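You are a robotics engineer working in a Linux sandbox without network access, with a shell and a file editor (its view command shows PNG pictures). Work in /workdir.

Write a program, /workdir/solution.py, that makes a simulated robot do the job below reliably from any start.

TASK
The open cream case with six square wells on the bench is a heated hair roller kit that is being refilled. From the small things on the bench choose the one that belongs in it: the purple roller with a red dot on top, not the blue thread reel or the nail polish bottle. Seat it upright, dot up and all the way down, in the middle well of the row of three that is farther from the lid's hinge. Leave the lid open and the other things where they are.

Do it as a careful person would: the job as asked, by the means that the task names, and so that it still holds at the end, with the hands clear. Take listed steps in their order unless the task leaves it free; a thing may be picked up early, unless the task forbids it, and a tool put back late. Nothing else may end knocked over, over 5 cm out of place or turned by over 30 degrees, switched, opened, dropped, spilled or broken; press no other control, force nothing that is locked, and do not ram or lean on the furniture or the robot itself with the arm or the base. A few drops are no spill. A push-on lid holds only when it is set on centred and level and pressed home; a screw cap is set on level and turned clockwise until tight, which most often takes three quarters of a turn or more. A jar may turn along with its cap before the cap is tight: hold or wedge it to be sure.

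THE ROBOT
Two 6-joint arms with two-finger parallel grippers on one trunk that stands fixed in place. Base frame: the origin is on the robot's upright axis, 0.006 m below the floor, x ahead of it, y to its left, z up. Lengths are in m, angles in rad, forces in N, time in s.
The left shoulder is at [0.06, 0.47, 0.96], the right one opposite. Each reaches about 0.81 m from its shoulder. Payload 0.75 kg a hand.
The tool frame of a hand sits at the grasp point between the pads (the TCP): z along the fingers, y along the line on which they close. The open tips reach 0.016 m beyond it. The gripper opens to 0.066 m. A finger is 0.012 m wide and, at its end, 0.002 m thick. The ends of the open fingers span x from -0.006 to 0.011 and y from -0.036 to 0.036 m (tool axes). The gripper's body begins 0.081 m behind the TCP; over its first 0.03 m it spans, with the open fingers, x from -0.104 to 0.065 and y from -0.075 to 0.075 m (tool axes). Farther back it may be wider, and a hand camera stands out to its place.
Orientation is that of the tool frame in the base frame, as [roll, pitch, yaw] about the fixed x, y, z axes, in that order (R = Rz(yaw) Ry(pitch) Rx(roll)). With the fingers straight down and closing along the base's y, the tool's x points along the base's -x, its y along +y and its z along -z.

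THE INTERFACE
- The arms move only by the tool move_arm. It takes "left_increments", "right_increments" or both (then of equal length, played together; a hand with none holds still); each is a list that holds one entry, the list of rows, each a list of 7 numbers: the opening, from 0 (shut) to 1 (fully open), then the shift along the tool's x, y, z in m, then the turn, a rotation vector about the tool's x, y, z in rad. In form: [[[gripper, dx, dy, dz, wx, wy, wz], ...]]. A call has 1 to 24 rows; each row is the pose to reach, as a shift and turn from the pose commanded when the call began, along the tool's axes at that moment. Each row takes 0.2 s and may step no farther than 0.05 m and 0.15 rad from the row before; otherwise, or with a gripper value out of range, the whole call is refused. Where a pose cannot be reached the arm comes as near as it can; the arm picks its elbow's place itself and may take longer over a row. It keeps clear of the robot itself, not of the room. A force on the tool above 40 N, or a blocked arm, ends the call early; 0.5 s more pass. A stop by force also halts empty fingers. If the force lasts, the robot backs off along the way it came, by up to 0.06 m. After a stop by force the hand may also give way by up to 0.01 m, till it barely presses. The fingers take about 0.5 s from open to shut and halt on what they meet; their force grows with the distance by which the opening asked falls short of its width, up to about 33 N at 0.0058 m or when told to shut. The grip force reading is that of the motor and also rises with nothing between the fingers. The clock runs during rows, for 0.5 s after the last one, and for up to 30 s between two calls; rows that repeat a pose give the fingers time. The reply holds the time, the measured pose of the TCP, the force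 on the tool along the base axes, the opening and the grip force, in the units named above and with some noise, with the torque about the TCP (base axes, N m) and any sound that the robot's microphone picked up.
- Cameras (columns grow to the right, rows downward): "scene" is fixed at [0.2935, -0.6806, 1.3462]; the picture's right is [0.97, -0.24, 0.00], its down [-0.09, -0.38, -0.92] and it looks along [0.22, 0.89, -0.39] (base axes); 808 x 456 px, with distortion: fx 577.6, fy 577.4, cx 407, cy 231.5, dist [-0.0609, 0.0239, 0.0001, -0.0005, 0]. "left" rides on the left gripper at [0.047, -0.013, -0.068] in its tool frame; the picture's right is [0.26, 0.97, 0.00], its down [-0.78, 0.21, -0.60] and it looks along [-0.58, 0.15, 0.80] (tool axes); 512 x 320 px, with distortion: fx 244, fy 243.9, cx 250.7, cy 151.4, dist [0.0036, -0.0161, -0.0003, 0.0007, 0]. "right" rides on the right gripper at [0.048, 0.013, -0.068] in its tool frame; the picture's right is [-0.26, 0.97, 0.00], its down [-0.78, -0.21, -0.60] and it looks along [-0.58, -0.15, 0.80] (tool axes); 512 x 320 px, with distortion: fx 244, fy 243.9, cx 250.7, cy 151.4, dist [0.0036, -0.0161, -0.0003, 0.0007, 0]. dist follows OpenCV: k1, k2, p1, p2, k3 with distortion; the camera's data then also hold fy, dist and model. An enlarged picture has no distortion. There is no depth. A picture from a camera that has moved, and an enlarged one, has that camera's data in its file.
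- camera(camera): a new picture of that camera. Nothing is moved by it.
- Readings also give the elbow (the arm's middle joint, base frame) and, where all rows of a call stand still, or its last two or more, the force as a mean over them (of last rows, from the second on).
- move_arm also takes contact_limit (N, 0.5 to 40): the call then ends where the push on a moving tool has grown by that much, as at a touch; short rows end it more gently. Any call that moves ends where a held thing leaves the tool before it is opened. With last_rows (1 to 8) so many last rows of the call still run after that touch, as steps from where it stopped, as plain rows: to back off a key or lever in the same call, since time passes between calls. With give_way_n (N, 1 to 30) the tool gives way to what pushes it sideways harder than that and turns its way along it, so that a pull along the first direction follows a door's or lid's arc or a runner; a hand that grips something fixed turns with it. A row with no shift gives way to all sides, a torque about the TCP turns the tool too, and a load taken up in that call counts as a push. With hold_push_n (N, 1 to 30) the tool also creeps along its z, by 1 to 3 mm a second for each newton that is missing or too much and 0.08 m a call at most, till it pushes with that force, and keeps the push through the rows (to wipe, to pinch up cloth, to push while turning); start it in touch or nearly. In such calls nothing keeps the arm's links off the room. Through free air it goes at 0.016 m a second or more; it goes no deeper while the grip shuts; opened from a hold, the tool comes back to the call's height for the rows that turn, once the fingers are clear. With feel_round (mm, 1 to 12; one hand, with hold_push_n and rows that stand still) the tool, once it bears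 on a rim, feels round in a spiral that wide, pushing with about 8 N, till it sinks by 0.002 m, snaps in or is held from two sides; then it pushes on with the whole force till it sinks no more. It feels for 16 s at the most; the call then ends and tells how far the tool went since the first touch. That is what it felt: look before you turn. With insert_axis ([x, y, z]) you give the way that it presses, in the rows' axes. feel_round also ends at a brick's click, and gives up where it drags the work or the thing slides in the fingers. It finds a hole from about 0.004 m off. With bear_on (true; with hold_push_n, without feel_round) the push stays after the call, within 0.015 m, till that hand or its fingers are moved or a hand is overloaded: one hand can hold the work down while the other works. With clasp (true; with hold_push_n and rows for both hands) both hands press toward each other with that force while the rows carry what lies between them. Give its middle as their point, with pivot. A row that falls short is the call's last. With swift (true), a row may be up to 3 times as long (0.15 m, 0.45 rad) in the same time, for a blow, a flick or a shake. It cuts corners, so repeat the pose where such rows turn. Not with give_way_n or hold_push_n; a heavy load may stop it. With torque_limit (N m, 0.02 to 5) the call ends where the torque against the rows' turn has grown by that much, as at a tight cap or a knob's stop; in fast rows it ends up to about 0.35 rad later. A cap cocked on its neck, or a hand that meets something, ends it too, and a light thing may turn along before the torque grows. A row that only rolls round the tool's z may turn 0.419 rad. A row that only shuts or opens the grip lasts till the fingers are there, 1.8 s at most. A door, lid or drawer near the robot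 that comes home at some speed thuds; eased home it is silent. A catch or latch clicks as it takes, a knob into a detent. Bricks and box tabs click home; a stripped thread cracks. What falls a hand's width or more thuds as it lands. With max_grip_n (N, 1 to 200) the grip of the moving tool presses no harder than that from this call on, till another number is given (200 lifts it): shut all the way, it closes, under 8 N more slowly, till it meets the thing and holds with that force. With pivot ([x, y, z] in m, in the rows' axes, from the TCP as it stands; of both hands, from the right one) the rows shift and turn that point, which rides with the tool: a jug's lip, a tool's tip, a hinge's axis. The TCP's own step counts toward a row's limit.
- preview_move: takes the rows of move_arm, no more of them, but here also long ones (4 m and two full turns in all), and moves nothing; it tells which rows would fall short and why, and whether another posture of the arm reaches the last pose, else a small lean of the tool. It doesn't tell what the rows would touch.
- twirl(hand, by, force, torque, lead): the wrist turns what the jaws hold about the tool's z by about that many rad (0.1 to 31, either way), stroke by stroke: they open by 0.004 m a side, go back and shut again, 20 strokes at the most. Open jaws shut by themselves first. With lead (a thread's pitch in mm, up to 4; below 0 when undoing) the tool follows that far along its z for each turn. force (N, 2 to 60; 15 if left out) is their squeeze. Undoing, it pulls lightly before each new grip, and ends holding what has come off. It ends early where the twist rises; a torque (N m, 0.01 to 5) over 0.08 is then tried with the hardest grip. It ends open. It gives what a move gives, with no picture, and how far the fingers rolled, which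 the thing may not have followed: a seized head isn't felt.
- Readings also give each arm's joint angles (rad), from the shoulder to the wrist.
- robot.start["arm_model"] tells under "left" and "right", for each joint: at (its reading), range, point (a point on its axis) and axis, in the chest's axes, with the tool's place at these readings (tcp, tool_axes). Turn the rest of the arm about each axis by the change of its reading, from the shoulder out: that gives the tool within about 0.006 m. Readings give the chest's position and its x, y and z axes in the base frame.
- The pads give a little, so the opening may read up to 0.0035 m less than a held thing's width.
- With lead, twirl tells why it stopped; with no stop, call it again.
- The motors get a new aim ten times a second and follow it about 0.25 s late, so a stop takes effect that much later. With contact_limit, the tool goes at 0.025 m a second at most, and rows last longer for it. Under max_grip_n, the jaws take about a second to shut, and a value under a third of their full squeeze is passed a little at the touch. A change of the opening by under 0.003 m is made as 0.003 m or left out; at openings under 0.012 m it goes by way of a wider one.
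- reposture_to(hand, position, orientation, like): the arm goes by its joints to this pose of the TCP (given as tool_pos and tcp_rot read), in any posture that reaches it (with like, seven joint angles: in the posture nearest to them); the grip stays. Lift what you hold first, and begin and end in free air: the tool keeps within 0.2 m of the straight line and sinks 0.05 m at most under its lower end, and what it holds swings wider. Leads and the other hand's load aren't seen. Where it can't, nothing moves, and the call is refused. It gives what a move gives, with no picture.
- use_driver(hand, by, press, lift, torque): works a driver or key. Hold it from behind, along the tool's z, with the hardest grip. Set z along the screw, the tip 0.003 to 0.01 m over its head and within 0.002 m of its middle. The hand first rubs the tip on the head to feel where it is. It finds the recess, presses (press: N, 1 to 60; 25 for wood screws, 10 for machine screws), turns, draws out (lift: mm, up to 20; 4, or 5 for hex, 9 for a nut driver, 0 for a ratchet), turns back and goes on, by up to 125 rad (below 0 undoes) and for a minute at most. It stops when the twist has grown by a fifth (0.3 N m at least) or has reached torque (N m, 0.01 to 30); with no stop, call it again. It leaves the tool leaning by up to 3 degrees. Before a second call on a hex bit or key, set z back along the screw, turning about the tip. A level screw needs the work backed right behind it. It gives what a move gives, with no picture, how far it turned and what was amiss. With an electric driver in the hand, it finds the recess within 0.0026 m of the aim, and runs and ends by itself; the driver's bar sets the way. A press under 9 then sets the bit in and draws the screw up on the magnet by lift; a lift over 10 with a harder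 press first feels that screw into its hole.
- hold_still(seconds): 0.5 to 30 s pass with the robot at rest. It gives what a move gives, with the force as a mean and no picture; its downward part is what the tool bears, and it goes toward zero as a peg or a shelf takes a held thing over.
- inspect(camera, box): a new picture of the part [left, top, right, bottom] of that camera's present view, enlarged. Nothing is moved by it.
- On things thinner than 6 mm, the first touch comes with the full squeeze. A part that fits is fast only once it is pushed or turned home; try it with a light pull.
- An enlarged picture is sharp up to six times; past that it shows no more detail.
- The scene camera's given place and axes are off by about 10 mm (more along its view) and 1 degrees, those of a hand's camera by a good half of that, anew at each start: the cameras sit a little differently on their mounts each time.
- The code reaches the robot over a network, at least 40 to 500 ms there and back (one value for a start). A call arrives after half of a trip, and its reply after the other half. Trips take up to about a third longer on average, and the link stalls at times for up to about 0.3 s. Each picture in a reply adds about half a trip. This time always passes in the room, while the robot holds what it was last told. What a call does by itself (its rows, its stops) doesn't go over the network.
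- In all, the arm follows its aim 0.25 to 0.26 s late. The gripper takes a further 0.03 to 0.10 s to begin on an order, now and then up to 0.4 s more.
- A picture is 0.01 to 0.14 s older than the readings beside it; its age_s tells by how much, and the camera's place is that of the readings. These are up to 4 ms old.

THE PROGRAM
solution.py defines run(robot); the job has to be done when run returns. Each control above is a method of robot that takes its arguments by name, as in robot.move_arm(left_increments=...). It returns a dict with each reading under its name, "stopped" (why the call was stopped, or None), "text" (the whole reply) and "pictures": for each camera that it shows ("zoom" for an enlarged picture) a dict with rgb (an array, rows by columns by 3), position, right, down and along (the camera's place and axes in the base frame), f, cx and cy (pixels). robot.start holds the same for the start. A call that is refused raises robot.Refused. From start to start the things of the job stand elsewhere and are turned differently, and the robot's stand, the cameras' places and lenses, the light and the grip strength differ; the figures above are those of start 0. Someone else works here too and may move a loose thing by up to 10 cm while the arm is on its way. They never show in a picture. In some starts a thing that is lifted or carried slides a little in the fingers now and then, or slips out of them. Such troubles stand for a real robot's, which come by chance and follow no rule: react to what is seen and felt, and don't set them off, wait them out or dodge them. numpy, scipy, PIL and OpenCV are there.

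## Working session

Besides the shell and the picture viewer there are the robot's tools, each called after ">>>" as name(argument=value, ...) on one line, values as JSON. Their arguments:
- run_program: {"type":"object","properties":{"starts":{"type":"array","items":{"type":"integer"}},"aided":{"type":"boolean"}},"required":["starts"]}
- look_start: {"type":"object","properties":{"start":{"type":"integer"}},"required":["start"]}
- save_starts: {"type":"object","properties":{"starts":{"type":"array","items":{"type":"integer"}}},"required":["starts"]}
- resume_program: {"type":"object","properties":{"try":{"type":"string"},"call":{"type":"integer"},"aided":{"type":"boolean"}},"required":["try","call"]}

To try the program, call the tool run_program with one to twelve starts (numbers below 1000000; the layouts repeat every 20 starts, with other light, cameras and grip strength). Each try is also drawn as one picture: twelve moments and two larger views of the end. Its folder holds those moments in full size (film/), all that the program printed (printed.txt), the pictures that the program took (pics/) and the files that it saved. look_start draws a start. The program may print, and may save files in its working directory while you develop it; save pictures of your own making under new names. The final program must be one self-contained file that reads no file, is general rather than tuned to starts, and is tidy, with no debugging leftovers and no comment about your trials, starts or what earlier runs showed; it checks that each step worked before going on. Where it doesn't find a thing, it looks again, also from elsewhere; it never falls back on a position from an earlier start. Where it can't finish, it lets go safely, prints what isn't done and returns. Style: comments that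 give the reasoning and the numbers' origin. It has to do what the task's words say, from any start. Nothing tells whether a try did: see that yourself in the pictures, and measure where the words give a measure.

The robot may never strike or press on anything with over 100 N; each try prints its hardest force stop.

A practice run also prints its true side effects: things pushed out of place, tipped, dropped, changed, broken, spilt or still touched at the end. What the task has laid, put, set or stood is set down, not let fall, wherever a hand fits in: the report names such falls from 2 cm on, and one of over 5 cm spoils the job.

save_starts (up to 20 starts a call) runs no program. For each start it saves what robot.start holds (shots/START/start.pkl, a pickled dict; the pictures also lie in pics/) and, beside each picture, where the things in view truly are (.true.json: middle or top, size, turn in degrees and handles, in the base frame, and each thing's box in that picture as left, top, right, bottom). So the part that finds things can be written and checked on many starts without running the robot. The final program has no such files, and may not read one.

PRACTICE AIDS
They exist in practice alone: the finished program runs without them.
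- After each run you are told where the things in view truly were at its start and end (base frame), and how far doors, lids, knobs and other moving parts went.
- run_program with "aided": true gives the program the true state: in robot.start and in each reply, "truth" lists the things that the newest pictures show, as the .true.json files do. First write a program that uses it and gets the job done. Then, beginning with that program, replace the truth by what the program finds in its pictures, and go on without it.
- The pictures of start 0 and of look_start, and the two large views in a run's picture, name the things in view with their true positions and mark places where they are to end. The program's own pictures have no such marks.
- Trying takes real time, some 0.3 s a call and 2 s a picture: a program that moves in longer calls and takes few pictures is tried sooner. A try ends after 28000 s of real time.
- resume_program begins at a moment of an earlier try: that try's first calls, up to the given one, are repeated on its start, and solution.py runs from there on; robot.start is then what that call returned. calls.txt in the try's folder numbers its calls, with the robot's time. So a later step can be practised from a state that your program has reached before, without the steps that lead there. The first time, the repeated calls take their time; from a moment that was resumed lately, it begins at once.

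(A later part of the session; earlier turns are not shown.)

>>> run_program(starts=[20,21,23,24,25,27,28,29,30,31,35,0])

```text
start 20: the program ran to its end; ended at 121 s after 93 calls; force stops 0; side effects: none; picture: runs/007_start20/film.png
truly, at the start (base frame, m): hair roller middle [0.549, -0.137, 0.888], turned -27.0 degrees; roller set front middle well top [0.598, 0.078, 0.9], turned -94.0 degrees; thread reel middle [0.462, -0.023, 0.876], turned 176.0 degrees; lid middle [0.455, -0.133, 0.906], turned 176.0 degrees; roller set switch middle [0.553, 0.021, 0.881], turned to -0.0 degrees (shut 0.0, open 16.0); nail polish bottle middle [0.455, -0.133, 0.873], turned 176.0 degrees; heated roller set middle [0.629, 0.076, 0.885], turned -94.0 degrees
truly, at the end (base frame, m): hair roller middle [0.598, 0.08, 0.932], turned -29.0 degrees; roller set front middle well top [0.598, 0.078, 0.9], turned -94.0 degrees; lid middle [0.455, -0.133, 0.906], turned 176.0 degrees; nail polish bottle middle [0.455, -0.133, 0.873], turned 176.0 degrees; shoe polisher switch middle [0.594, 0.419, 0.955], turned to -0.0 degrees (shut 0.0, open 16.0); thread reel middle [0.462, -0.023, 0.876], turned 176.0 degrees; shoe duster middle [0.573, -0.277, 0.859], its own corners [[0.707, -0.212, 0.86], [0.45, -0.203, 0.859], [0.441, -0.335, 0.859], [0.698, -0.343, 0.861]], 100% lying open; polishing brush middle [0.663, 0.29, 0.981], turned to 0.0 degrees (shut 0.0, open 360.0); shoe polisher middle [0.667, 0.36, 0.972], turned -94.0 degrees; roller set switch middle [0.553, 0.021, 0.881], turned to -0.0 degrees (shut 0.0, open 16.0); heated roller set middle [0.629, 0.076, 0.885], turned -94.0 degrees
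truly, parts that move: roller set switch turns from 0 (shut) to 16 (open) degrees: -0 at the start, -0 to -0 on the way, -0 at the end; polishing brush turns from 0 (shut) to 360 (open) degrees: 0 at the start, 0 to 0 on the way, 0 at the end; heated roller set lid turns from 0 (shut) to 100 (open) degrees: 88.6 at the start, 88.6 to 88.6 on the way, 88.6 at the end; shoe polisher switch turns from 0 (shut) to 16 (open) degrees: -0 at the start, -0 to -0 on the way, -0 at the end
Starting over: the roller did not come down on the bench.
Starting over: the roller did not come down on the bench.
The roller is seated in the front middle well.

start 21: the program ran to its end; ended at 88 s after 55 calls; force stops 0; side effects: none; picture: runs/007_start21/film.png
truly, at the start (base frame, m): hair roller middle [0.458, -0.091, 0.886], turned 73.0 degrees; roller set front middle well top [0.527, 0.12, 0.898], turned -89.0 degrees; thread reel middle [0.4, 0.006, 0.874], turned -178.0 degrees; roller set switch middle [0.486, 0.059, 0.88], turned to -0.0 degrees (shut 0.0, open 16.0); heated roller set middle [0.557, 0.12, 0.883], turned -89.0 degrees; polishing brush middle [0.572, 0.336, 0.979], turned to 0.0 degrees (shut 0.0, open 360.0); lid middle [0.403, -0.104, 0.905], turned -178.0 degrees; nail polish bottle middle [0.403, -0.104, 0.871], turned -178.0 degrees; heated roller set lid middle [0.68, 0.124, 0.984], turned to 92.7 degrees (shut 0.0, open 100.0); shoe polisher middle [0.57, 0.406, 0.971], turned -88.0 degrees
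truly, at the end (base frame, m): hair roller middle [0.527, 0.12, 0.93], turned 162.0 degrees; roller set front middle well top [0.527, 0.12, 0.898], turned -89.0 degrees; lid middle [0.403, -0.104, 0.905], turned -178.0 degrees; polishing brush middle [0.572, 0.336, 0.979], turned to 0.0 degrees (shut 0.0, open 360.0); nail polish bottle middle [0.403, -0.104, 0.871], turned -178.0 degrees; shoe polisher middle [0.57, 0.406, 0.971], turned -88.0 degrees; shoe duster middle [0.534, -0.237, 0.857], its own corners [[0.661, -0.159, 0.859], [0.405, -0.174, 0.857], [0.408, -0.306, 0.858], [0.664, -0.291, 0.859]], 100% lying open; thread reel middle [0.4, 0.006, 0.874], turned -178.0 degrees; roller set switch middle [0.486, 0.059, 0.88], turned to -0.0 degrees (shut 0.0, open 16.0); heated roller set middle [0.557, 0.12, 0.883], turned -89.0 degrees; heated roller set lid middle [0.68, 0.124, 0.984], turned to 92.7 degrees (shut 0.0, open 100.0)
truly, parts that move: roller set switch turns from 0 (shut) to 16 (open) degrees: -0 at the start, -0 to -0 on the way, -0 at the end; polishing brush turns from 0 (shut) to 360 (open) degrees: 0 at the start, 0 to 0 on the way, 0 at the end; heated roller set lid turns from 0 (shut) to 100 (open) degrees: 92.7 at the start, 92.7 to 92.7 on the way, 92.7 at the end; shoe polisher switch turns from 0 (shut) to 16 (open) degrees: -0 at the start, -0 to -0 on the way, -0 at the end
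The roller is seated in the front middle well.

start 23: the program ran to its end; ended at 97 s after 57 calls; force stops 0; side effects: none; picture: runs/007_start23/film.png
truly, at the start (base frame, m): hair roller middle [0.518, 0.008, 0.889], turned -43.0 degrees; roller set front middle well top [0.572, 0.156, 0.901], turned -84.0 degrees; polishing brush middle [0.601, 0.375, 0.982], turned to 0.0 degrees (shut 0.0, open 360.0); shoe polisher switch middle [0.511, 0.491, 0.957], turned to -0.0 degrees (shut 0.0, open 16.0); roller set switch middle [0.537, 0.092, 0.883], turned to -0.0 degrees (shut 0.0, open 16.0); heated roller set middle [0.603, 0.159, 0.886], turned -84.0 degrees; thread reel middle [0.455, 0.033, 0.877], turned -174.0 degrees; shoe polisher middle [0.594, 0.445, 0.974], turned -84.0 degrees; heated roller set lid middle [0.727, 0.172, 0.986], turned to 94.2 degrees (shut 0.0, open 100.0); lid middle [0.466, -0.076, 0.908], turned -174.0 degrees; nail polish bottle middle [0.466, -0.076, 0.874], turned -174.0 degrees; locker two door middle [0.596, 0.404, 1.441], turned to 0.0 degrees (shut 0.0, open 88.0)
truly, at the end (base frame, m): hair roller middle [0.573, 0.156, 0.933], turned -82.0 degrees; roller set front middle well top [0.572, 0.156, 0.901], turned -84.0 degrees; shoe polisher switch middle [0.511, 0.491, 0.957], turned to -0.0 degrees (shut 0.0, open 16.0); polishing brush middle [0.601, 0.375, 0.982], turned to 0.0 degrees (shut 0.0, open 360.0); lid middle [0.466, -0.076, 0.908], turned -174.0 degrees; nail polish bottle middle [0.466, -0.076, 0.874], turned -174.0 degrees; shoe polisher middle [0.594, 0.445, 0.974], turned -84.0 degrees; roller set switch middle [0.537, 0.092, 0.883], turned to -0.0 degrees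 (shut 0.0, open 16.0); thread reel middle [0.455, 0.033, 0.877], turned -174.0 degrees; heated roller set middle [0.603, 0.159, 0.886], turned -84.0 degrees; shoe duster middle [0.607, -0.199, 0.86], its own corners [[0.727, -0.112, 0.862], [0.473, -0.146, 0.86], [0.486, -0.278, 0.861], [0.741, -0.243, 0.862]], 100% lying open; heated roller set lid middle [0.727, 0.172, 0.986], turned to 94.3 degrees (shut 0.0, open 100.0)
truly, parts that move: polishing brush turns from 0 (shut) to 360 (open) degrees: 0 at the start, 0 to 0 on the way, 0 at the end; shoe polisher switch turns from 0 (shut) to 16 (open) degrees: -0 at the start, -0 to -0 on the way, -0 at the end; roller set switch turns from 0 (shut) to 16 (open) degrees: -0 at the start, -0 to -0 on the way, -0 at the end; heated roller set lid turns from 0 (shut) to 100 (open) degrees: 94.2 at the start, 94.2 to 94.3 on the way, 94.3 at the end; locker two door turns from 0 (shut) to 88 (open) degrees: 0 at the start, 0 to 0 on the way, 0 at the end; locker three door turns from 0 (shut) to 88 (open) degrees: 0 at the start, 0 to 0 on the way, 0 at the end
Starting over: the left arm was stopped: stopped in row 6 (left hand): the held thing left the tool; the commanded pose is now the measured one.
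Starting over: the left arm was stopped: stopped in row 9 (left hand): the held thing left the tool; the commanded pose is now the measured one.
The roller is seated in the front middle well.

start 24: the program ran to its end; ended at 91 s after 47 calls; force stops 0; side effects: none; picture: runs/007_start24/film.png
truly, at the start (base frame, m): hair roller middle [0.595, -0.127, 0.884], turned -43.0 degrees; roller set front middle well top [0.572, 0.095, 0.896], turned -90.0 degrees; thread reel middle [0.442, -0.015, 0.872], turned -180.0 degrees; lid middle [0.443, -0.125, 0.903], turned -180.0 degrees; roller set switch middle [0.53, 0.035, 0.878], turned to -0.0 degrees (shut 0.0, open 16.0); nail polish bottle middle [0.443, -0.125, 0.869], turned -180.0 degrees; heated roller set middle [0.602, 0.095, 0.881], turned -90.0 degrees; polishing brush middle [0.622, 0.31, 0.977], turned to 0.0 degrees (shut 0.0, open 360.0)
truly, at the end (base frame, m): hair roller middle [0.571, 0.093, 0.928], turned -65.0 degrees; roller set front middle well top [0.572, 0.095, 0.896], turned -90.0 degrees; lid middle [0.443, -0.125, 0.903], turned -180.0 degrees; nail polish bottle middle [0.443, -0.125, 0.869], turned -180.0 degrees; shoe polisher switch middle [0.544, 0.435, 0.952], turned to -0.0 degrees (shut 0.0, open 16.0); polishing brush middle [0.622, 0.31, 0.977], turned to 0.0 degrees (shut 0.0, open 360.0); thread reel middle [0.442, -0.015, 0.872], turned -180.0 degrees; shoe duster middle [0.57, -0.262, 0.855], its own corners [[0.699, -0.187, 0.857], [0.442, -0.196, 0.855], [0.443, -0.328, 0.856], [0.699, -0.319, 0.857]], 100% lying open; shoe polisher middle [0.621, 0.38, 0.969], turned -90.0 degrees; roller set switch middle [0.53, 0.035, 0.878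], turned to -0.0 degrees (shut 0.0, open 16.0); heated roller set middle [0.602, 0.095, 0.881], turned -90.0 degrees
truly, parts that move: roller set switch turns from 0 (shut) to 16 (open) degrees: -0 at the start, -0 to -0 on the way, -0 at the end; polishing brush turns from 0 (shut) to 360 (open) degrees: 0 at the start, 0 to 0 on the way, 0 at the end; heated roller set lid turns from 0 (shut) to 100 (open) degrees: 91.4 at the start, 91.4 to 91.4 on the way, 91.4 at the end; shoe polisher switch turns from 0 (shut) to 16 (open) degrees: -0 at the start, -0 to -0 on the way, -0 at the end; locker three door turns from 0 (shut) to 88 (open) degrees: 0 at the start, 0 to 0 on the way, 0 at the end
The roller is seated in the front middle well.

start 25: the program ran to its end; ended at 301 s after 195 calls; force stops 0; side effects: none; picture: runs/007_start25/film.png
truly, at the start (base frame, m): hair roller middle [0.639, -0.029, 0.883], turned 26.0 degrees; roller set front middle well top [0.548, 0.131, 0.895], turned -84.0 degrees; lid middle [0.443, -0.101, 0.901], turned -174.0 degrees; nail polish bottle middle [0.443, -0.101, 0.868], turned -174.0 degrees; thread reel middle [0.431, 0.008, 0.871], turned -174.0 degrees; roller set switch middle [0.513, 0.067, 0.877], turned to -0.0 degrees (shut 0.0, open 16.0); heated roller set middle [0.579, 0.134, 0.88], turned -84.0 degrees; polishing brush middle [0.576, 0.35, 0.976], turned to 0.0 degrees (shut 0.0, open 360.0); shoe duster middle [0.584, -0.224, 0.854], its own corners [[0.704, -0.137, 0.856], [0.45, -0.172, 0.854], [0.463, -0.303, 0.854], [0.718, -0.268, 0.856]], 100% lying open; shoe polisher switch middle [0.486, 0.466, 0.951], turned to -0.0 degrees (shut 0.0, open 16.0)
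truly, at the end (base frame, m): hair roller middle [0.549, 0.135, 0.927], turned -54.0 degrees; roller set front middle well top [0.547, 0.135, 0.895], turned -86.0 degrees; shoe polisher switch middle [0.486, 0.466, 0.951], turned to -0.0 degrees (shut 0.0, open 16.0); lid middle [0.443, -0.101, 0.901], turned -174.0 degrees; polishing brush middle [0.576, 0.35, 0.976], turned to 0.0 degrees (shut 0.0, open 360.0); nail polish bottle middle [0.443, -0.101, 0.868], turned -174.0 degrees; shoe polisher middle [0.569, 0.42, 0.968], turned -84.0 degrees; thread reel middle [0.426, 0.006, 0.871], turned 177.0 degrees; roller set switch middle [0.509, 0.072, 0.877], turned to -0.0 degrees (shut 0.0, open 16.0); heated roller set middle [0.577, 0.137, 0.88], turned -86.0 degrees; shoe duster middle [0.584, -0.224, 0.854], its own corners [[0.704, -0.137, 0.856], [0.45, -0.172, 0.854], [0.463, -0.303, 0.854], [0.718, -0.268, 0.856]], 100% lying open; heated roller set lid middle [0.707, 0.146, 0.975], turned to 98.6 degrees (shut 0.0, open 100.0); valet bench left top drawer middle [0.469, 0.506, 0.708], slid to 0.0 (shut 0.0, open 0.32)
truly, parts that move: roller set switch turns from 0 (shut) to 16 (open) degrees: -0 at the start, -0 to -0 on the way, -0 at the end; polishing brush turns from 0 (shut) to 360 (open) degrees: 0 at the start, 0 to 0 on the way, 0 at the end; shoe polisher switch turns from 0 (shut) to 16 (open) degrees: -0 at the start, -0 to -0 on the way, -0 at the end; heated roller set lid turns from 0 (shut) to 100 (open) degrees: 98 at the start, 98 to 98.6 on the way, 98.6 at the end; locker three door turns from 0 (shut) to 88 (open) degrees: 0 at the start, 0 to 0 on the way, 0 at the end; valet bench left top drawer slides from 0 (shut) to 320 (open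) mm: 0 at the start, 0 to 0 on the way, 0 at the end; locker two door turns from 0 (shut) to 88 (open) degrees: 0 at the start, 0 to 0 on the way, 0 at the end
Starting over: the roller did not come down on the bench.
Starting over: the roller did not come down on the bench.
Starting over: the roller did not come down on the bench.
Starting over: the roller did not come down on the bench.
The roller is seated in the front middle well.

start 27: the program ran to its end; ended at 104 s after 58 calls; force stops 0; side effects: none; picture: runs/007_start27/film.png
truly, at the start (base frame, m): hair roller middle [0.476, -0.051, 0.874], turned -110.0 degrees; roller set front middle well top [0.526, 0.119, 0.886], turned -91.0 degrees; lid middle [0.394, -0.1, 0.893], turned 179.0 degrees; thread reel middle [0.395, 0.01, 0.862], turned 179.0 degrees; nail polish bottle middle [0.394, -0.1, 0.859], turned 179.0 degrees; roller set switch middle [0.483, 0.059, 0.868], turned to -0.0 degrees (shut 0.0, open 16.0); heated roller set middle [0.556, 0.118, 0.871], turned -91.0 degrees; shoe duster middle [0.52, -0.238, 0.845], its own corners [[0.65, -0.165, 0.847], [0.393, -0.17, 0.845], [0.392, -0.303, 0.846], [0.649, -0.297, 0.847]], 100% lying open; polishing brush middle [0.578, 0.333, 0.967], turned to 0.0 degrees (shut 0.0, open 360.0); heated roller set lid middle [0.68, 0.117, 0.972], turned to 93.4 degrees (shut 0.0, open 100.0); locker four door middle [0.572, -0.158, 1.426], turned to 0.0 degrees (shut 0.0, open 88.0); shoe polisher switch middle [0.502, 0.459, 0.942], turned to -0.0 degrees (shut 0.0, open 16.0)
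truly, at the end (base frame, m): hair roller middle [0.525, 0.12, 0.918], turned -81.0 degrees; roller set front middle well top [0.526, 0.119, 0.886], turned -91.0 degrees; lid middle [0.394, -0.1, 0.893], turned 179.0 degrees; shoe polisher switch middle [0.502, 0.459, 0.942], turned to -0.0 degrees (shut 0.0, open 16.0); nail polish bottle middle [0.394, -0.1, 0.859], turned 179.0 degrees; polishing brush middle [0.578, 0.333, 0.967], turned to 0.0 degrees (shut 0.0, open 360.0); shoe polisher middle [0.579, 0.403, 0.959], turned -91.0 degrees; shoe duster middle [0.52, -0.238, 0.845], its own corners [[0.65, -0.165, 0.847], [0.393, -0.17, 0.845], [0.392, -0.303, 0.846], [0.649, -0.297, 0.847]], 100% lying open; thread reel middle [0.395, 0.01, 0.862], turned 179.0 degrees; roller set switch middle [0.483, 0.059, 0.868], turned to -0.0 degrees (shut 0.0, open 16.0); heated roller set middle [0.556, 0.118, 0.871], turned -91.0 degrees; heated roller set lid middle [0.68, 0.117, 0.972], turned to 93.5 degrees (shut 0.0, open 100.0)
truly, parts that move: roller set switch turns from 0 (shut) to 16 (open) degrees: -0 at the start, -0 to -0 on the way, -0 at the end; polishing brush turns from 0 (shut) to 360 (open) degrees: 0 at the start, 0 to 0 on the way, 0 at the end; heated roller set lid turns from 0 (shut) to 100 (open) degrees: 93.4 at the start, 93.4 to 93.5 on the way, 93.5 at the end; locker four door turns from 0 (shut) to 88 (open) degrees: 0 at the start, 0 to 0 on the way, 0 at the end; shoe polisher switch turns from 0 (shut) to 16 (open) degrees: -0 at the start, -0 to -0 on the way, -0 at the end; locker three door turns from 0 (shut) to 88 (open) degrees: 0 at the start, 0 to 0 on the way, 0 at the end
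Starting over: the roller is no longer where it was.
The roller is seated in the front middle well.

start 28: the program ran to its end; ended at 114 s after 90 calls; force stops 0; side effects: none; picture: runs/007_start28/film.png
truly, at the start (base frame, m): hair roller middle [0.59, -0.112, 0.875], turned 164.0 degrees; roller set front middle well top [0.542, 0.124, 0.887], turned -85.0 degrees; thread reel middle [0.422, 0.004, 0.863], turned -175.0 degrees; roller set switch middle [0.505, 0.061, 0.869], turned to -0.0 degrees (shut 0.0, open 16.0); lid middle [0.432, -0.106, 0.893], turned -175.0 degrees; nail polish bottle middle [0.432, -0.106, 0.86], turned -175.0 degrees; heated roller set middle [0.572, 0.127, 0.872], turned -85.0 degrees; polishing brush middle [0.573, 0.343, 0.968], turned to 0.0 degrees (shut 0.0, open 360.0); locker three door middle [0.591, 0.113, 1.426], turned to 0.0 degrees (shut 0.0, open 88.0)
truly, at the end (base frame, m): hair roller middle [0.544, 0.12, 0.919], turned -154.0 degrees; roller set front middle well top [0.542, 0.124, 0.887], turned -85.0 degrees; shoe polisher switch middle [0.485, 0.461, 0.943], turned to -0.0 degrees (shut 0.0, open 16.0); lid middle [0.432, -0.106, 0.893], turned -175.0 degrees; polishing brush middle [0.573, 0.343, 0.968], turned to 0.0 degrees (shut 0.0, open 360.0); nail polish bottle middle [0.432, -0.106, 0.86], turned -175.0 degrees; shoe polisher middle [0.567, 0.413, 0.96], turned -85.0 degrees; thread reel middle [0.422, 0.004, 0.863], turned -175.0 degrees; roller set switch middle [0.505, 0.061, 0.869], turned to -0.0 degrees (shut 0.0, open 16.0); heated roller set middle [0.572, 0.127, 0.872], turned -85.0 degrees; shoe duster middle [0.57, -0.231, 0.846], its own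 corners [[0.692, -0.146, 0.848], [0.437, -0.176, 0.846], [0.448, -0.308, 0.846], [0.704, -0.277, 0.848]], 100% lying open; heated roller set lid middle [0.703, 0.138, 0.966], turned to 100.0 degrees (shut 0.0, open 100.0); valet bench left top drawer middle [0.469, 0.501, 0.7], slid to 0.0 (shut 0.0, open 0.32)
truly, parts that move: roller set switch turns from 0 (shut) to 16 (open) degrees: -0 at the start, -0 to -0 on the way, -0 at the end; polishing brush turns from 0 (shut) to 360 (open) degrees: 0 at the start, 0 to 0 on the way, 0 at the end; locker three door turns from 0 (shut) to 88 (open) degrees: 0 at the start, 0 to 0 on the way, 0 at the end; heated roller set lid turns from 0 (shut) to 100 (open) degrees: 100 at the start, 100 to 100 on the way, 100 at the end; shoe polisher switch turns from 0 (shut) to 16 (open) degrees: -0 at the start, -0 to -0 on the way, -0 at the end; valet bench left top drawer slides from 0 (shut) to 320 (open) mm: 0 at the start, 0 to 0 on the way, 0 at the end
Starting over: the roller did not come down on the bench.
The roller is seated in the front middle well.

start 29: the program ran to its end; ended at 205 s after 149 calls; force stops 0; side effects: none; picture: runs/007_start29/film.png
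truly, at the start (base frame, m): hair roller middle [0.545, -0.046, 0.887], turned -159.0 degrees; roller set front middle well top [0.543, 0.116, 0.899], turned -90.0 degrees; lid middle [0.414, -0.104, 0.905], turned 180.0 degrees; nail polish bottle middle [0.414, -0.104, 0.872], turned 180.0 degrees; thread reel middle [0.414, 0.006, 0.875], turned 180.0 degrees; roller set switch middle [0.501, 0.056, 0.881], turned to -0.0 degrees (shut 0.0, open 16.0); heated roller set middle [0.574, 0.116, 0.884], turned -90.0 degrees; polishing brush middle [0.594, 0.331, 0.98], turned to 0.0 degrees (shut 0.0, open 360.0); shoe polisher switch middle [0.517, 0.456, 0.955], turned to -0.0 degrees (shut 0.0, open 16.0); shoe duster middle [0.541, -0.241, 0.858], its own corners [[0.67, -0.167, 0.86], [0.413, -0.174, 0.858], [0.413, -0.307, 0.858], [0.67, -0.298, 0.86]], 100% lying open; heated roller set lid middle [0.703, 0.116, 0.98], turned to 97.6 degrees (shut 0.0, open 100.0); shoe polisher middle [0.594, 0.401, 0.971], turned -90.0 degrees
truly, at the end (base frame, m): hair roller middle [0.544, 0.116, 0.931], turned -141.0 degrees; roller set front middle well top [0.543, 0.116, 0.899], turned -90.0 degrees; lid middle [0.414, -0.104, 0.905], turned 180.0 degrees; shoe polisher switch middle [0.517, 0.456, 0.955], turned to -0.0 degrees (shut 0.0, open 16.0); nail polish bottle middle [0.414, -0.104, 0.872], turned 180.0 degrees; polishing brush middle [0.594, 0.331, 0.98], turned to 0.0 degrees (shut 0.0, open 360.0); shoe polisher middle [0.594, 0.401, 0.971], turned -90.0 degrees; thread reel middle [0.414, 0.006, 0.875], turned 180.0 degrees; shoe duster middle [0.541, -0.241, 0.858], its own corners [[0.67, -0.167, 0.86], [0.413, -0.174, 0.858], [0.413, -0.307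, 0.858], [0.67, -0.298, 0.86]], 100% lying open; roller set switch middle [0.501, 0.056, 0.881], turned to -0.0 degrees (shut 0.0, open 16.0); heated roller set middle [0.574, 0.116, 0.884], turned -90.0 degrees; heated roller set lid middle [0.703, 0.116, 0.98], turned to 97.6 degrees (shut 0.0, open 100.0)
truly, parts that move: roller set switch turns from 0 (shut) to 16 (open) degrees: -0 at the start, -0 to -0 on the way, -0 at the end; polishing brush turns from 0 (shut) to 360 (open) degrees: 0 at the start, 0 to 0 on the way, 0 at the end; shoe polisher switch turns from 0 (shut) to 16 (open) degrees: -0 at the start, -0 to -0 on the way, -0 at the end; heated roller set lid turns from 0 (shut) to 100 (open) degrees: 97.6 at the start, 97.6 to 97.6 on the way, 97.6 at the end; locker three door turns from 0 (shut) to 88 (open) degrees: 0 at the start, 0 to 0 on the way, 0 at the end; valet bench left top drawer slides from 0 (shut) to 320 (open) mm: 0 at the start, 0 to 0 on the way, 0 at the end
Starting over: the roller was not found.
Starting over: the roller was not found.
Starting over: the roller was not found.
The roller is seated in the front middle well.

start 30: the program ran to its end; ended at 416 s after 200 calls; force stops 3, the hardest at 40 N; side effects: none; picture: runs/007_start30/film.png
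truly, at the start (base frame, m): hair roller middle [0.622, -0.095, 0.873], turned -131.0 degrees; roller set front middle well top [0.51, 0.091, 0.885], turned -88.0 degrees; thread reel middle [0.385, -0.024, 0.861], turned -178.0 degrees; roller set switch middle [0.471, 0.029, 0.867], turned to -0.0 degrees (shut 0.0, open 16.0); lid middle [0.39, -0.134, 0.891], turned -178.0 degrees; heated roller set middle [0.541, 0.092, 0.87], turned -88.0 degrees; polishing brush middle [0.552, 0.308, 0.966], turned to 0.0 degrees (shut 0.0, open 360.0); nail polish bottle middle [0.39, -0.134, 0.858], turned -178.0 degrees; shoe polisher switch middle [0.47, 0.43, 0.941], turned to -0.0 degrees (shut 0.0, open 16.0); heated roller set lid middle [0.669, 0.097, 0.967], turned to 97.3 degrees (shut 0.0, open 100.0); locker three door middle [0.559, 0.077, 1.425], turned to 0.0 degrees (shut 0.0, open 88.0)
truly, at the end (base frame, m): hair roller middle [0.573, -0.052, 0.861], turned -6.0 degrees; roller set front middle well top [0.511, 0.092, 0.885], turned -88.0 degrees; roller set switch middle [0.472, 0.03, 0.867], turned to -0.0 degrees (shut 0.0, open 16.0); lid middle [0.39, -0.134, 0.891], turned -178.0 degrees; thread reel middle [0.362, -0.019, 0.861], turned 172.0 degrees; nail polish bottle middle [0.39, -0.134, 0.858], turned -178.0 degrees; heated roller set middle [0.542, 0.093, 0.87], turned -88.0 degrees; heated roller set lid middle [0.67, 0.098, 0.967], turned to 97.6 degrees (shut 0.0, open 100.0); heated roller set cord middle [0.677, 0.017, 0.852]; shoe polisher switch middle [0.47, 0.43, 0.941], turned to -0.0 degrees (shut 0.0, open 16.0); shoe duster middle [0.522, -0.266, 0.844], its own corners [[0.648, -0.186, 0.846], [0.392, -0.204, 0.844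], [0.397, -0.336, 0.844], [0.653, -0.318, 0.846]], 100% lying open; polishing brush middle [0.552, 0.308, 0.966], turned to 0.0 degrees (shut 0.0, open 360.0); shoe polisher middle [0.55, 0.378, 0.958], turned -88.0 degrees; heated roller set plug middle [0.78, 0.045, 0.858], turned -23.0 degrees
truly, parts that move: roller set switch turns from 0 (shut) to 16 (open) degrees: -0 at the start, -0 to -0 on the way, -0 at the end; polishing brush turns from 0 (shut) to 360 (open) degrees: 0 at the start, 0 to 0 on the way, 0 at the end; shoe polisher switch turns from 0 (shut) to 16 (open) degrees: -0 at the start, -0 to -0 on the way, -0 at the end; heated roller set lid turns from 0 (shut) to 100 (open) degrees: 97.3 at the start, 97.3 to 97.6 on the way, 97.6 at the end; locker three door turns from 0 (shut) to 88 (open) degrees: 0 at the start, 0 to 0 on the way, 0 at the end; locker four door turns from 0 (shut) to 88 (open) degrees: 0 at the start, 0 to 0 on the way, 0 at the end; valet bench right door turns from 0 (shut) to 100 (open) degrees: 0 at the start, 0 to 0 on the way, 0 at the end
Starting over: the right arm was stopped: stopped in row 7 (right hand): the held thing left the tool; the commanded pose is now the measured one.
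Starting over: the right arm was stopped: stopped in row 3 (right hand): the force on the tool passed its limit at 40 N (the readings are from after the stop); the commanded pose is now the measured one.
Starting over: the right arm was stopped: stopped in row 5 (right hand): the held thing left the tool; the commanded pose is now the measured one.
Starting over: the right arm was stopped: stopped in row 8 (right hand): the held thing left the tool; the commanded pose is now the measured one.
Starting over: the right arm was stopped: stopped in row 21 (right hand): the force on the tool passed its limit at 40 N (the readings are from after the stop); the commanded pose is now the measured one.
Starting over: the right arm was stopped: stopped in row 3 (right hand): the force on the tool passed its limit at 40 N (the readings are from after the stop); the commanded pose is now the measured one.
Starting over: the roller is no longer where it was.
Starting over: the roller is no longer where it was.
Starting over: the roller is no longer where it was.
Starting over: the roller is no longer where it was.
Starting over: the roller is no longer where it was.
Starting over: the roller is no longer where it was.
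Starting over: the roller is no longer where it was.
Starting over: the roller is no longer where it was.
Not done: the roller is not seated in its well (the roller is no longer where it was).

start 31: the program ran to its end; ended at 208 s after 143 calls; force stops 0; side effects: none; picture: runs/007_start31/film.png
truly, at the start (base frame, m): hair roller middle [0.664, -0.065, 0.884], turned -13.0 degrees; roller set front middle well top [0.509, 0.086, 0.896], turned -86.0 degrees; lid middle [0.395, -0.142, 0.902], turned -176.0 degrees; thread reel middle [0.387, -0.032, 0.872], turned -176.0 degrees; nail polish bottle middle [0.395, -0.142, 0.869], turned -176.0 degrees; polishing brush middle [0.545, 0.304, 0.977], turned to 0.0 degrees (shut 0.0, open 360.0); heated roller set middle [0.54, 0.088, 0.881], turned -86.0 degrees; heated roller set lid middle [0.664, 0.096, 0.981], turned to 93.9 degrees (shut 0.0, open 100.0); shoe polisher middle [0.541, 0.374, 0.968], turned -86.0 degrees; shoe duster middle [0.531, -0.27, 0.855], its own corners [[0.655, -0.187, 0.857], [0.399, -0.212, 0.855], [0.408, -0.344, 0.855], [0.663, -0.319, 0.857]], 100% lying open; locker three door middle [0.559, 0.073, 1.435], turned to 0.0 degrees (shut 0.0, open 88.0); heated roller set cord middle [0.677, 0.016, 0.862]
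truly, at the end (base frame, m): hair roller middle [0.679, -0.018, 0.878], turned 4.0 degrees; roller set front middle well top [0.509, 0.086, 0.896], turned -86.0 degrees; shoe duster middle [0.531, -0.27, 0.855], its own corners [[0.655, -0.187, 0.857], [0.399, -0.212, 0.855], [0.408, -0.344, 0.855], [0.663, -0.319, 0.857]], 100% lying open; lid middle [0.395, -0.142, 0.902], turned -176.0 degrees; polishing brush middle [0.545, 0.304, 0.977], turned to 0.0 degrees (shut 0.0, open 360.0); nail polish bottle middle [0.395, -0.142, 0.869], turned -176.0 degrees; shoe polisher middle [0.541, 0.374, 0.968], turned -86.0 degrees; thread reel middle [0.387, -0.033, 0.872], turned -178.0 degrees; roller set switch middle [0.471, 0.023, 0.878], turned to -0.0 degrees (shut 0.0, open 16.0); heated roller set cord middle [0.677, 0.016, 0.862]; heated roller set lid middle [0.664, 0.096, 0.981], turned to 93.9 degrees (shut 0.0, open 100.0); heated roller set middle [0.54, 0.088, 0.881], turned -86.0 degrees; heated roller set plug middle [0.775, 0.053, 0.869], turned -57.0 degrees; locker two door middle [0.541, 0.333, 1.435], turned to 0.0 degrees (shut 0.0, open 88.0)
truly, parts that move: polishing brush turns from 0 (shut) to 360 (open) degrees: 0 at the start, 0 to 0 on the way, 0 at the end; heated roller set lid turns from 0 (shut) to 100 (open) degrees: 93.9 at the start, 93.9 to 93.9 on the way, 93.9 at the end; locker three door turns from 0 (shut) to 88 (open) degrees: 0 at the start, 0 to 0 on the way, 0 at the end; locker two door turns from 0 (shut) to 88 (open) degrees: 0 at the start, 0 to 0 on the way, 0 at the end; valet bench left top drawer slides from 0 (shut) to 320 (open) mm: 0 at the start, 0 to 0 on the way, 0 at the end; roller set switch turns from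 0 (shut) to 16 (open) degrees: -0 at the start, -0 to -0 on the way, -0 at the end; shoe polisher switch turns from 0 (shut) to 16 (open) degrees: -0 at the start, -0 to -0 on the way, -0 at the end
Starting over: the roller did not come down on the bench.
Starting over: the right arm was stopped: stopped in row 6 (right hand): the held thing left the tool; the commanded pose is now the measured one.
Starting over: no hand can get at the roller.
Starting over: no hand can get at the roller.
Starting over: no hand can get at the roller.
Starting over: no hand can get at the roller.
Starting over: no hand can get at the roller.
Starting over: no hand can get at the roller.
Starting over: the roller is no longer where it was.
Starting over: no hand can get at the roller.
Starting over: no hand can get at the roller.
Starting over: no hand can get at the roller.
Starting over: the roller is no longer where it was.
Starting over: no hand can get at the roller.
Not done: the roller is not seated in its well (no hand can get at the roller).

start 35: the program ran to its end; ended at 91 s after 58 calls; force stops 0; side effects: none; picture: runs/007_start35/film.png
truly, at the start (base frame, m): hair roller middle [0.691, -0.076, 0.886], turned -11.0 degrees; roller set front middle well top [0.565, 0.09, 0.898], turned -94.0 degrees; lid middle [0.421, -0.121, 0.904], turned 176.0 degrees; nail polish bottle middle [0.421, -0.121, 0.871], turned 176.0 degrees; thread reel middle [0.429, -0.011, 0.874], turned 176.0 degrees; roller set switch middle [0.519, 0.033, 0.88], turned to -0.0 degrees (shut 0.0, open 16.0); shoe duster middle [0.539, -0.266, 0.857], its own corners [[0.673, -0.2, 0.859], [0.416, -0.191, 0.857], [0.407, -0.323, 0.857], [0.664, -0.332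, 0.859]], 100% lying open; heated roller set middle [0.596, 0.088, 0.883], turned -94.0 degrees; polishing brush middle [0.63, 0.301, 0.979], turned to 0.0 degrees (shut 0.0, open 360.0)
truly, at the end (base frame, m): hair roller middle [0.567, 0.089, 0.93], turned 0.0 degrees; roller set front middle well top [0.565, 0.09, 0.898], turned -94.0 degrees; lid middle [0.421, -0.121, 0.904], turned 176.0 degrees; nail polish bottle middle [0.421, -0.121, 0.871], turned 176.0 degrees; shoe polisher switch middle [0.561, 0.431, 0.954], turned to -0.0 degrees (shut 0.0, open 16.0); polishing brush middle [0.63, 0.301, 0.979], turned to 0.0 degrees (shut 0.0, open 360.0); shoe duster middle [0.539, -0.266, 0.857], its own corners [[0.673, -0.2, 0.859], [0.416, -0.191, 0.857], [0.407, -0.323, 0.857], [0.664, -0.332, 0.859]], 100% lying open; thread reel middle [0.429, -0.011, 0.874], turned 176.0 degrees; shoe polisher middle [0.635, 0.371, 0.971], turned -94.0 degrees; roller set switch middle [0.519, 0.033, 0.88], turned to -0.0 degrees (shut 0.0, open 16.0); heated roller set middle [0.596, 0.088, 0.883], turned -94.0 degrees
truly, parts that move: roller set switch turns from 0 (shut) to 16 (open) degrees: -0 at the start, -0 to -0 on the way, -0 at the end; polishing brush turns from 0 (shut) to 360 (open) degrees: 0 at the start, 0 to 0 on the way, 0 at the end; heated roller set lid turns from 0 (shut) to 100 (open) degrees: 95.8 at the start, 95.8 to 95.8 on the way, 95.8 at the end; shoe polisher switch turns from 0 (shut) to 16 (open) degrees: -0 at the start, -0 to -0 on the way, -0 at the end; locker three door turns from 0 (shut) to 88 (open) degrees: 0 at the start, 0 to 0 on the way, 0 at the end
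Starting over: the roller is no longer where it was.
The roller is seated in the front middle well.

start 0: the program ran to its end; ended at 83 s after 51 calls; force stops 0; side effects: none; picture: runs/007_start0/film.png
truly, at the start (base frame, m): hair roller middle [0.549, -0.137, 0.888], turned -27.0 degrees; roller set front middle well top [0.598, 0.078, 0.9], turned -94.0 degrees; lid middle [0.455, -0.133, 0.906], turned 176.0 degrees; nail polish bottle middle [0.455, -0.133, 0.873], turned 176.0 degrees; thread reel middle [0.462, -0.023, 0.876], turned 176.0 degrees; roller set switch middle [0.553, 0.021, 0.881], turned to -0.0 degrees (shut 0.0, open 16.0); shoe duster middle [0.573, -0.277, 0.859], its own corners [[0.707, -0.212, 0.86], [0.45, -0.203, 0.859], [0.441, -0.335, 0.859], [0.698, -0.343, 0.861]], 100% lying open; heated roller set middle [0.629, 0.076, 0.885], turned -94.0 degrees; polishing brush middle [0.663, 0.29, 0.981], turned to 0.0 degrees (shut 0.0, open 360.0)
truly, at the end (base frame, m): hair roller middle [0.596, 0.078, 0.932], turned 15.0 degrees; roller set front middle well top [0.598, 0.078, 0.9], turned -94.0 degrees; lid middle [0.455, -0.133, 0.906], turned 176.0 degrees; nail polish bottle middle [0.455, -0.133, 0.873], turned 176.0 degrees; shoe polisher switch middle [0.594, 0.419, 0.955], turned to -0.0 degrees (shut 0.0, open 16.0); thread reel middle [0.462, -0.023, 0.876], turned 176.0 degrees; shoe duster middle [0.573, -0.277, 0.859], its own corners [[0.707, -0.212, 0.86], [0.45, -0.203, 0.859], [0.441, -0.335, 0.859], [0.698, -0.343, 0.861]], 100% lying open; polishing brush middle [0.663, 0.29, 0.981], turned to 0.0 degrees (shut 0.0, open 360.0); shoe polisher middle [0.667, 0.36, 0.972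], turned -94.0 degrees; roller set switch middle [0.553, 0.021, 0.881], turned to -0.0 degrees (shut 0.0, open 16.0); heated roller set middle [0.629, 0.076, 0.885], turned -94.0 degrees
truly, parts that move: roller set switch turns from 0 (shut) to 16 (open) degrees: -0 at the start, -0 to -0 on the way, -0 at the end; polishing brush turns from 0 (shut) to 360 (open) degrees: 0 at the start, 0 to 0 on the way, 0 at the end; heated roller set lid turns from 0 (shut) to 100 (open) degrees: 88.6 at the start, 88.6 to 88.6 on the way, 88.6 at the end; shoe polisher switch turns from 0 (shut) to 16 (open) degrees: -0 at the start, -0 to -0 on the way, -0 at the end; locker three door turns from 0 (shut) to 88 (open) degrees: 0 at the start, 0 to 0 on the way, 0 at the end; valet bench left top drawer slides from 0 (shut) to 320 (open) mm: 0 at the start, 0 to 0 on the way, 0 at the end
The roller is seated in the front middle well.
```

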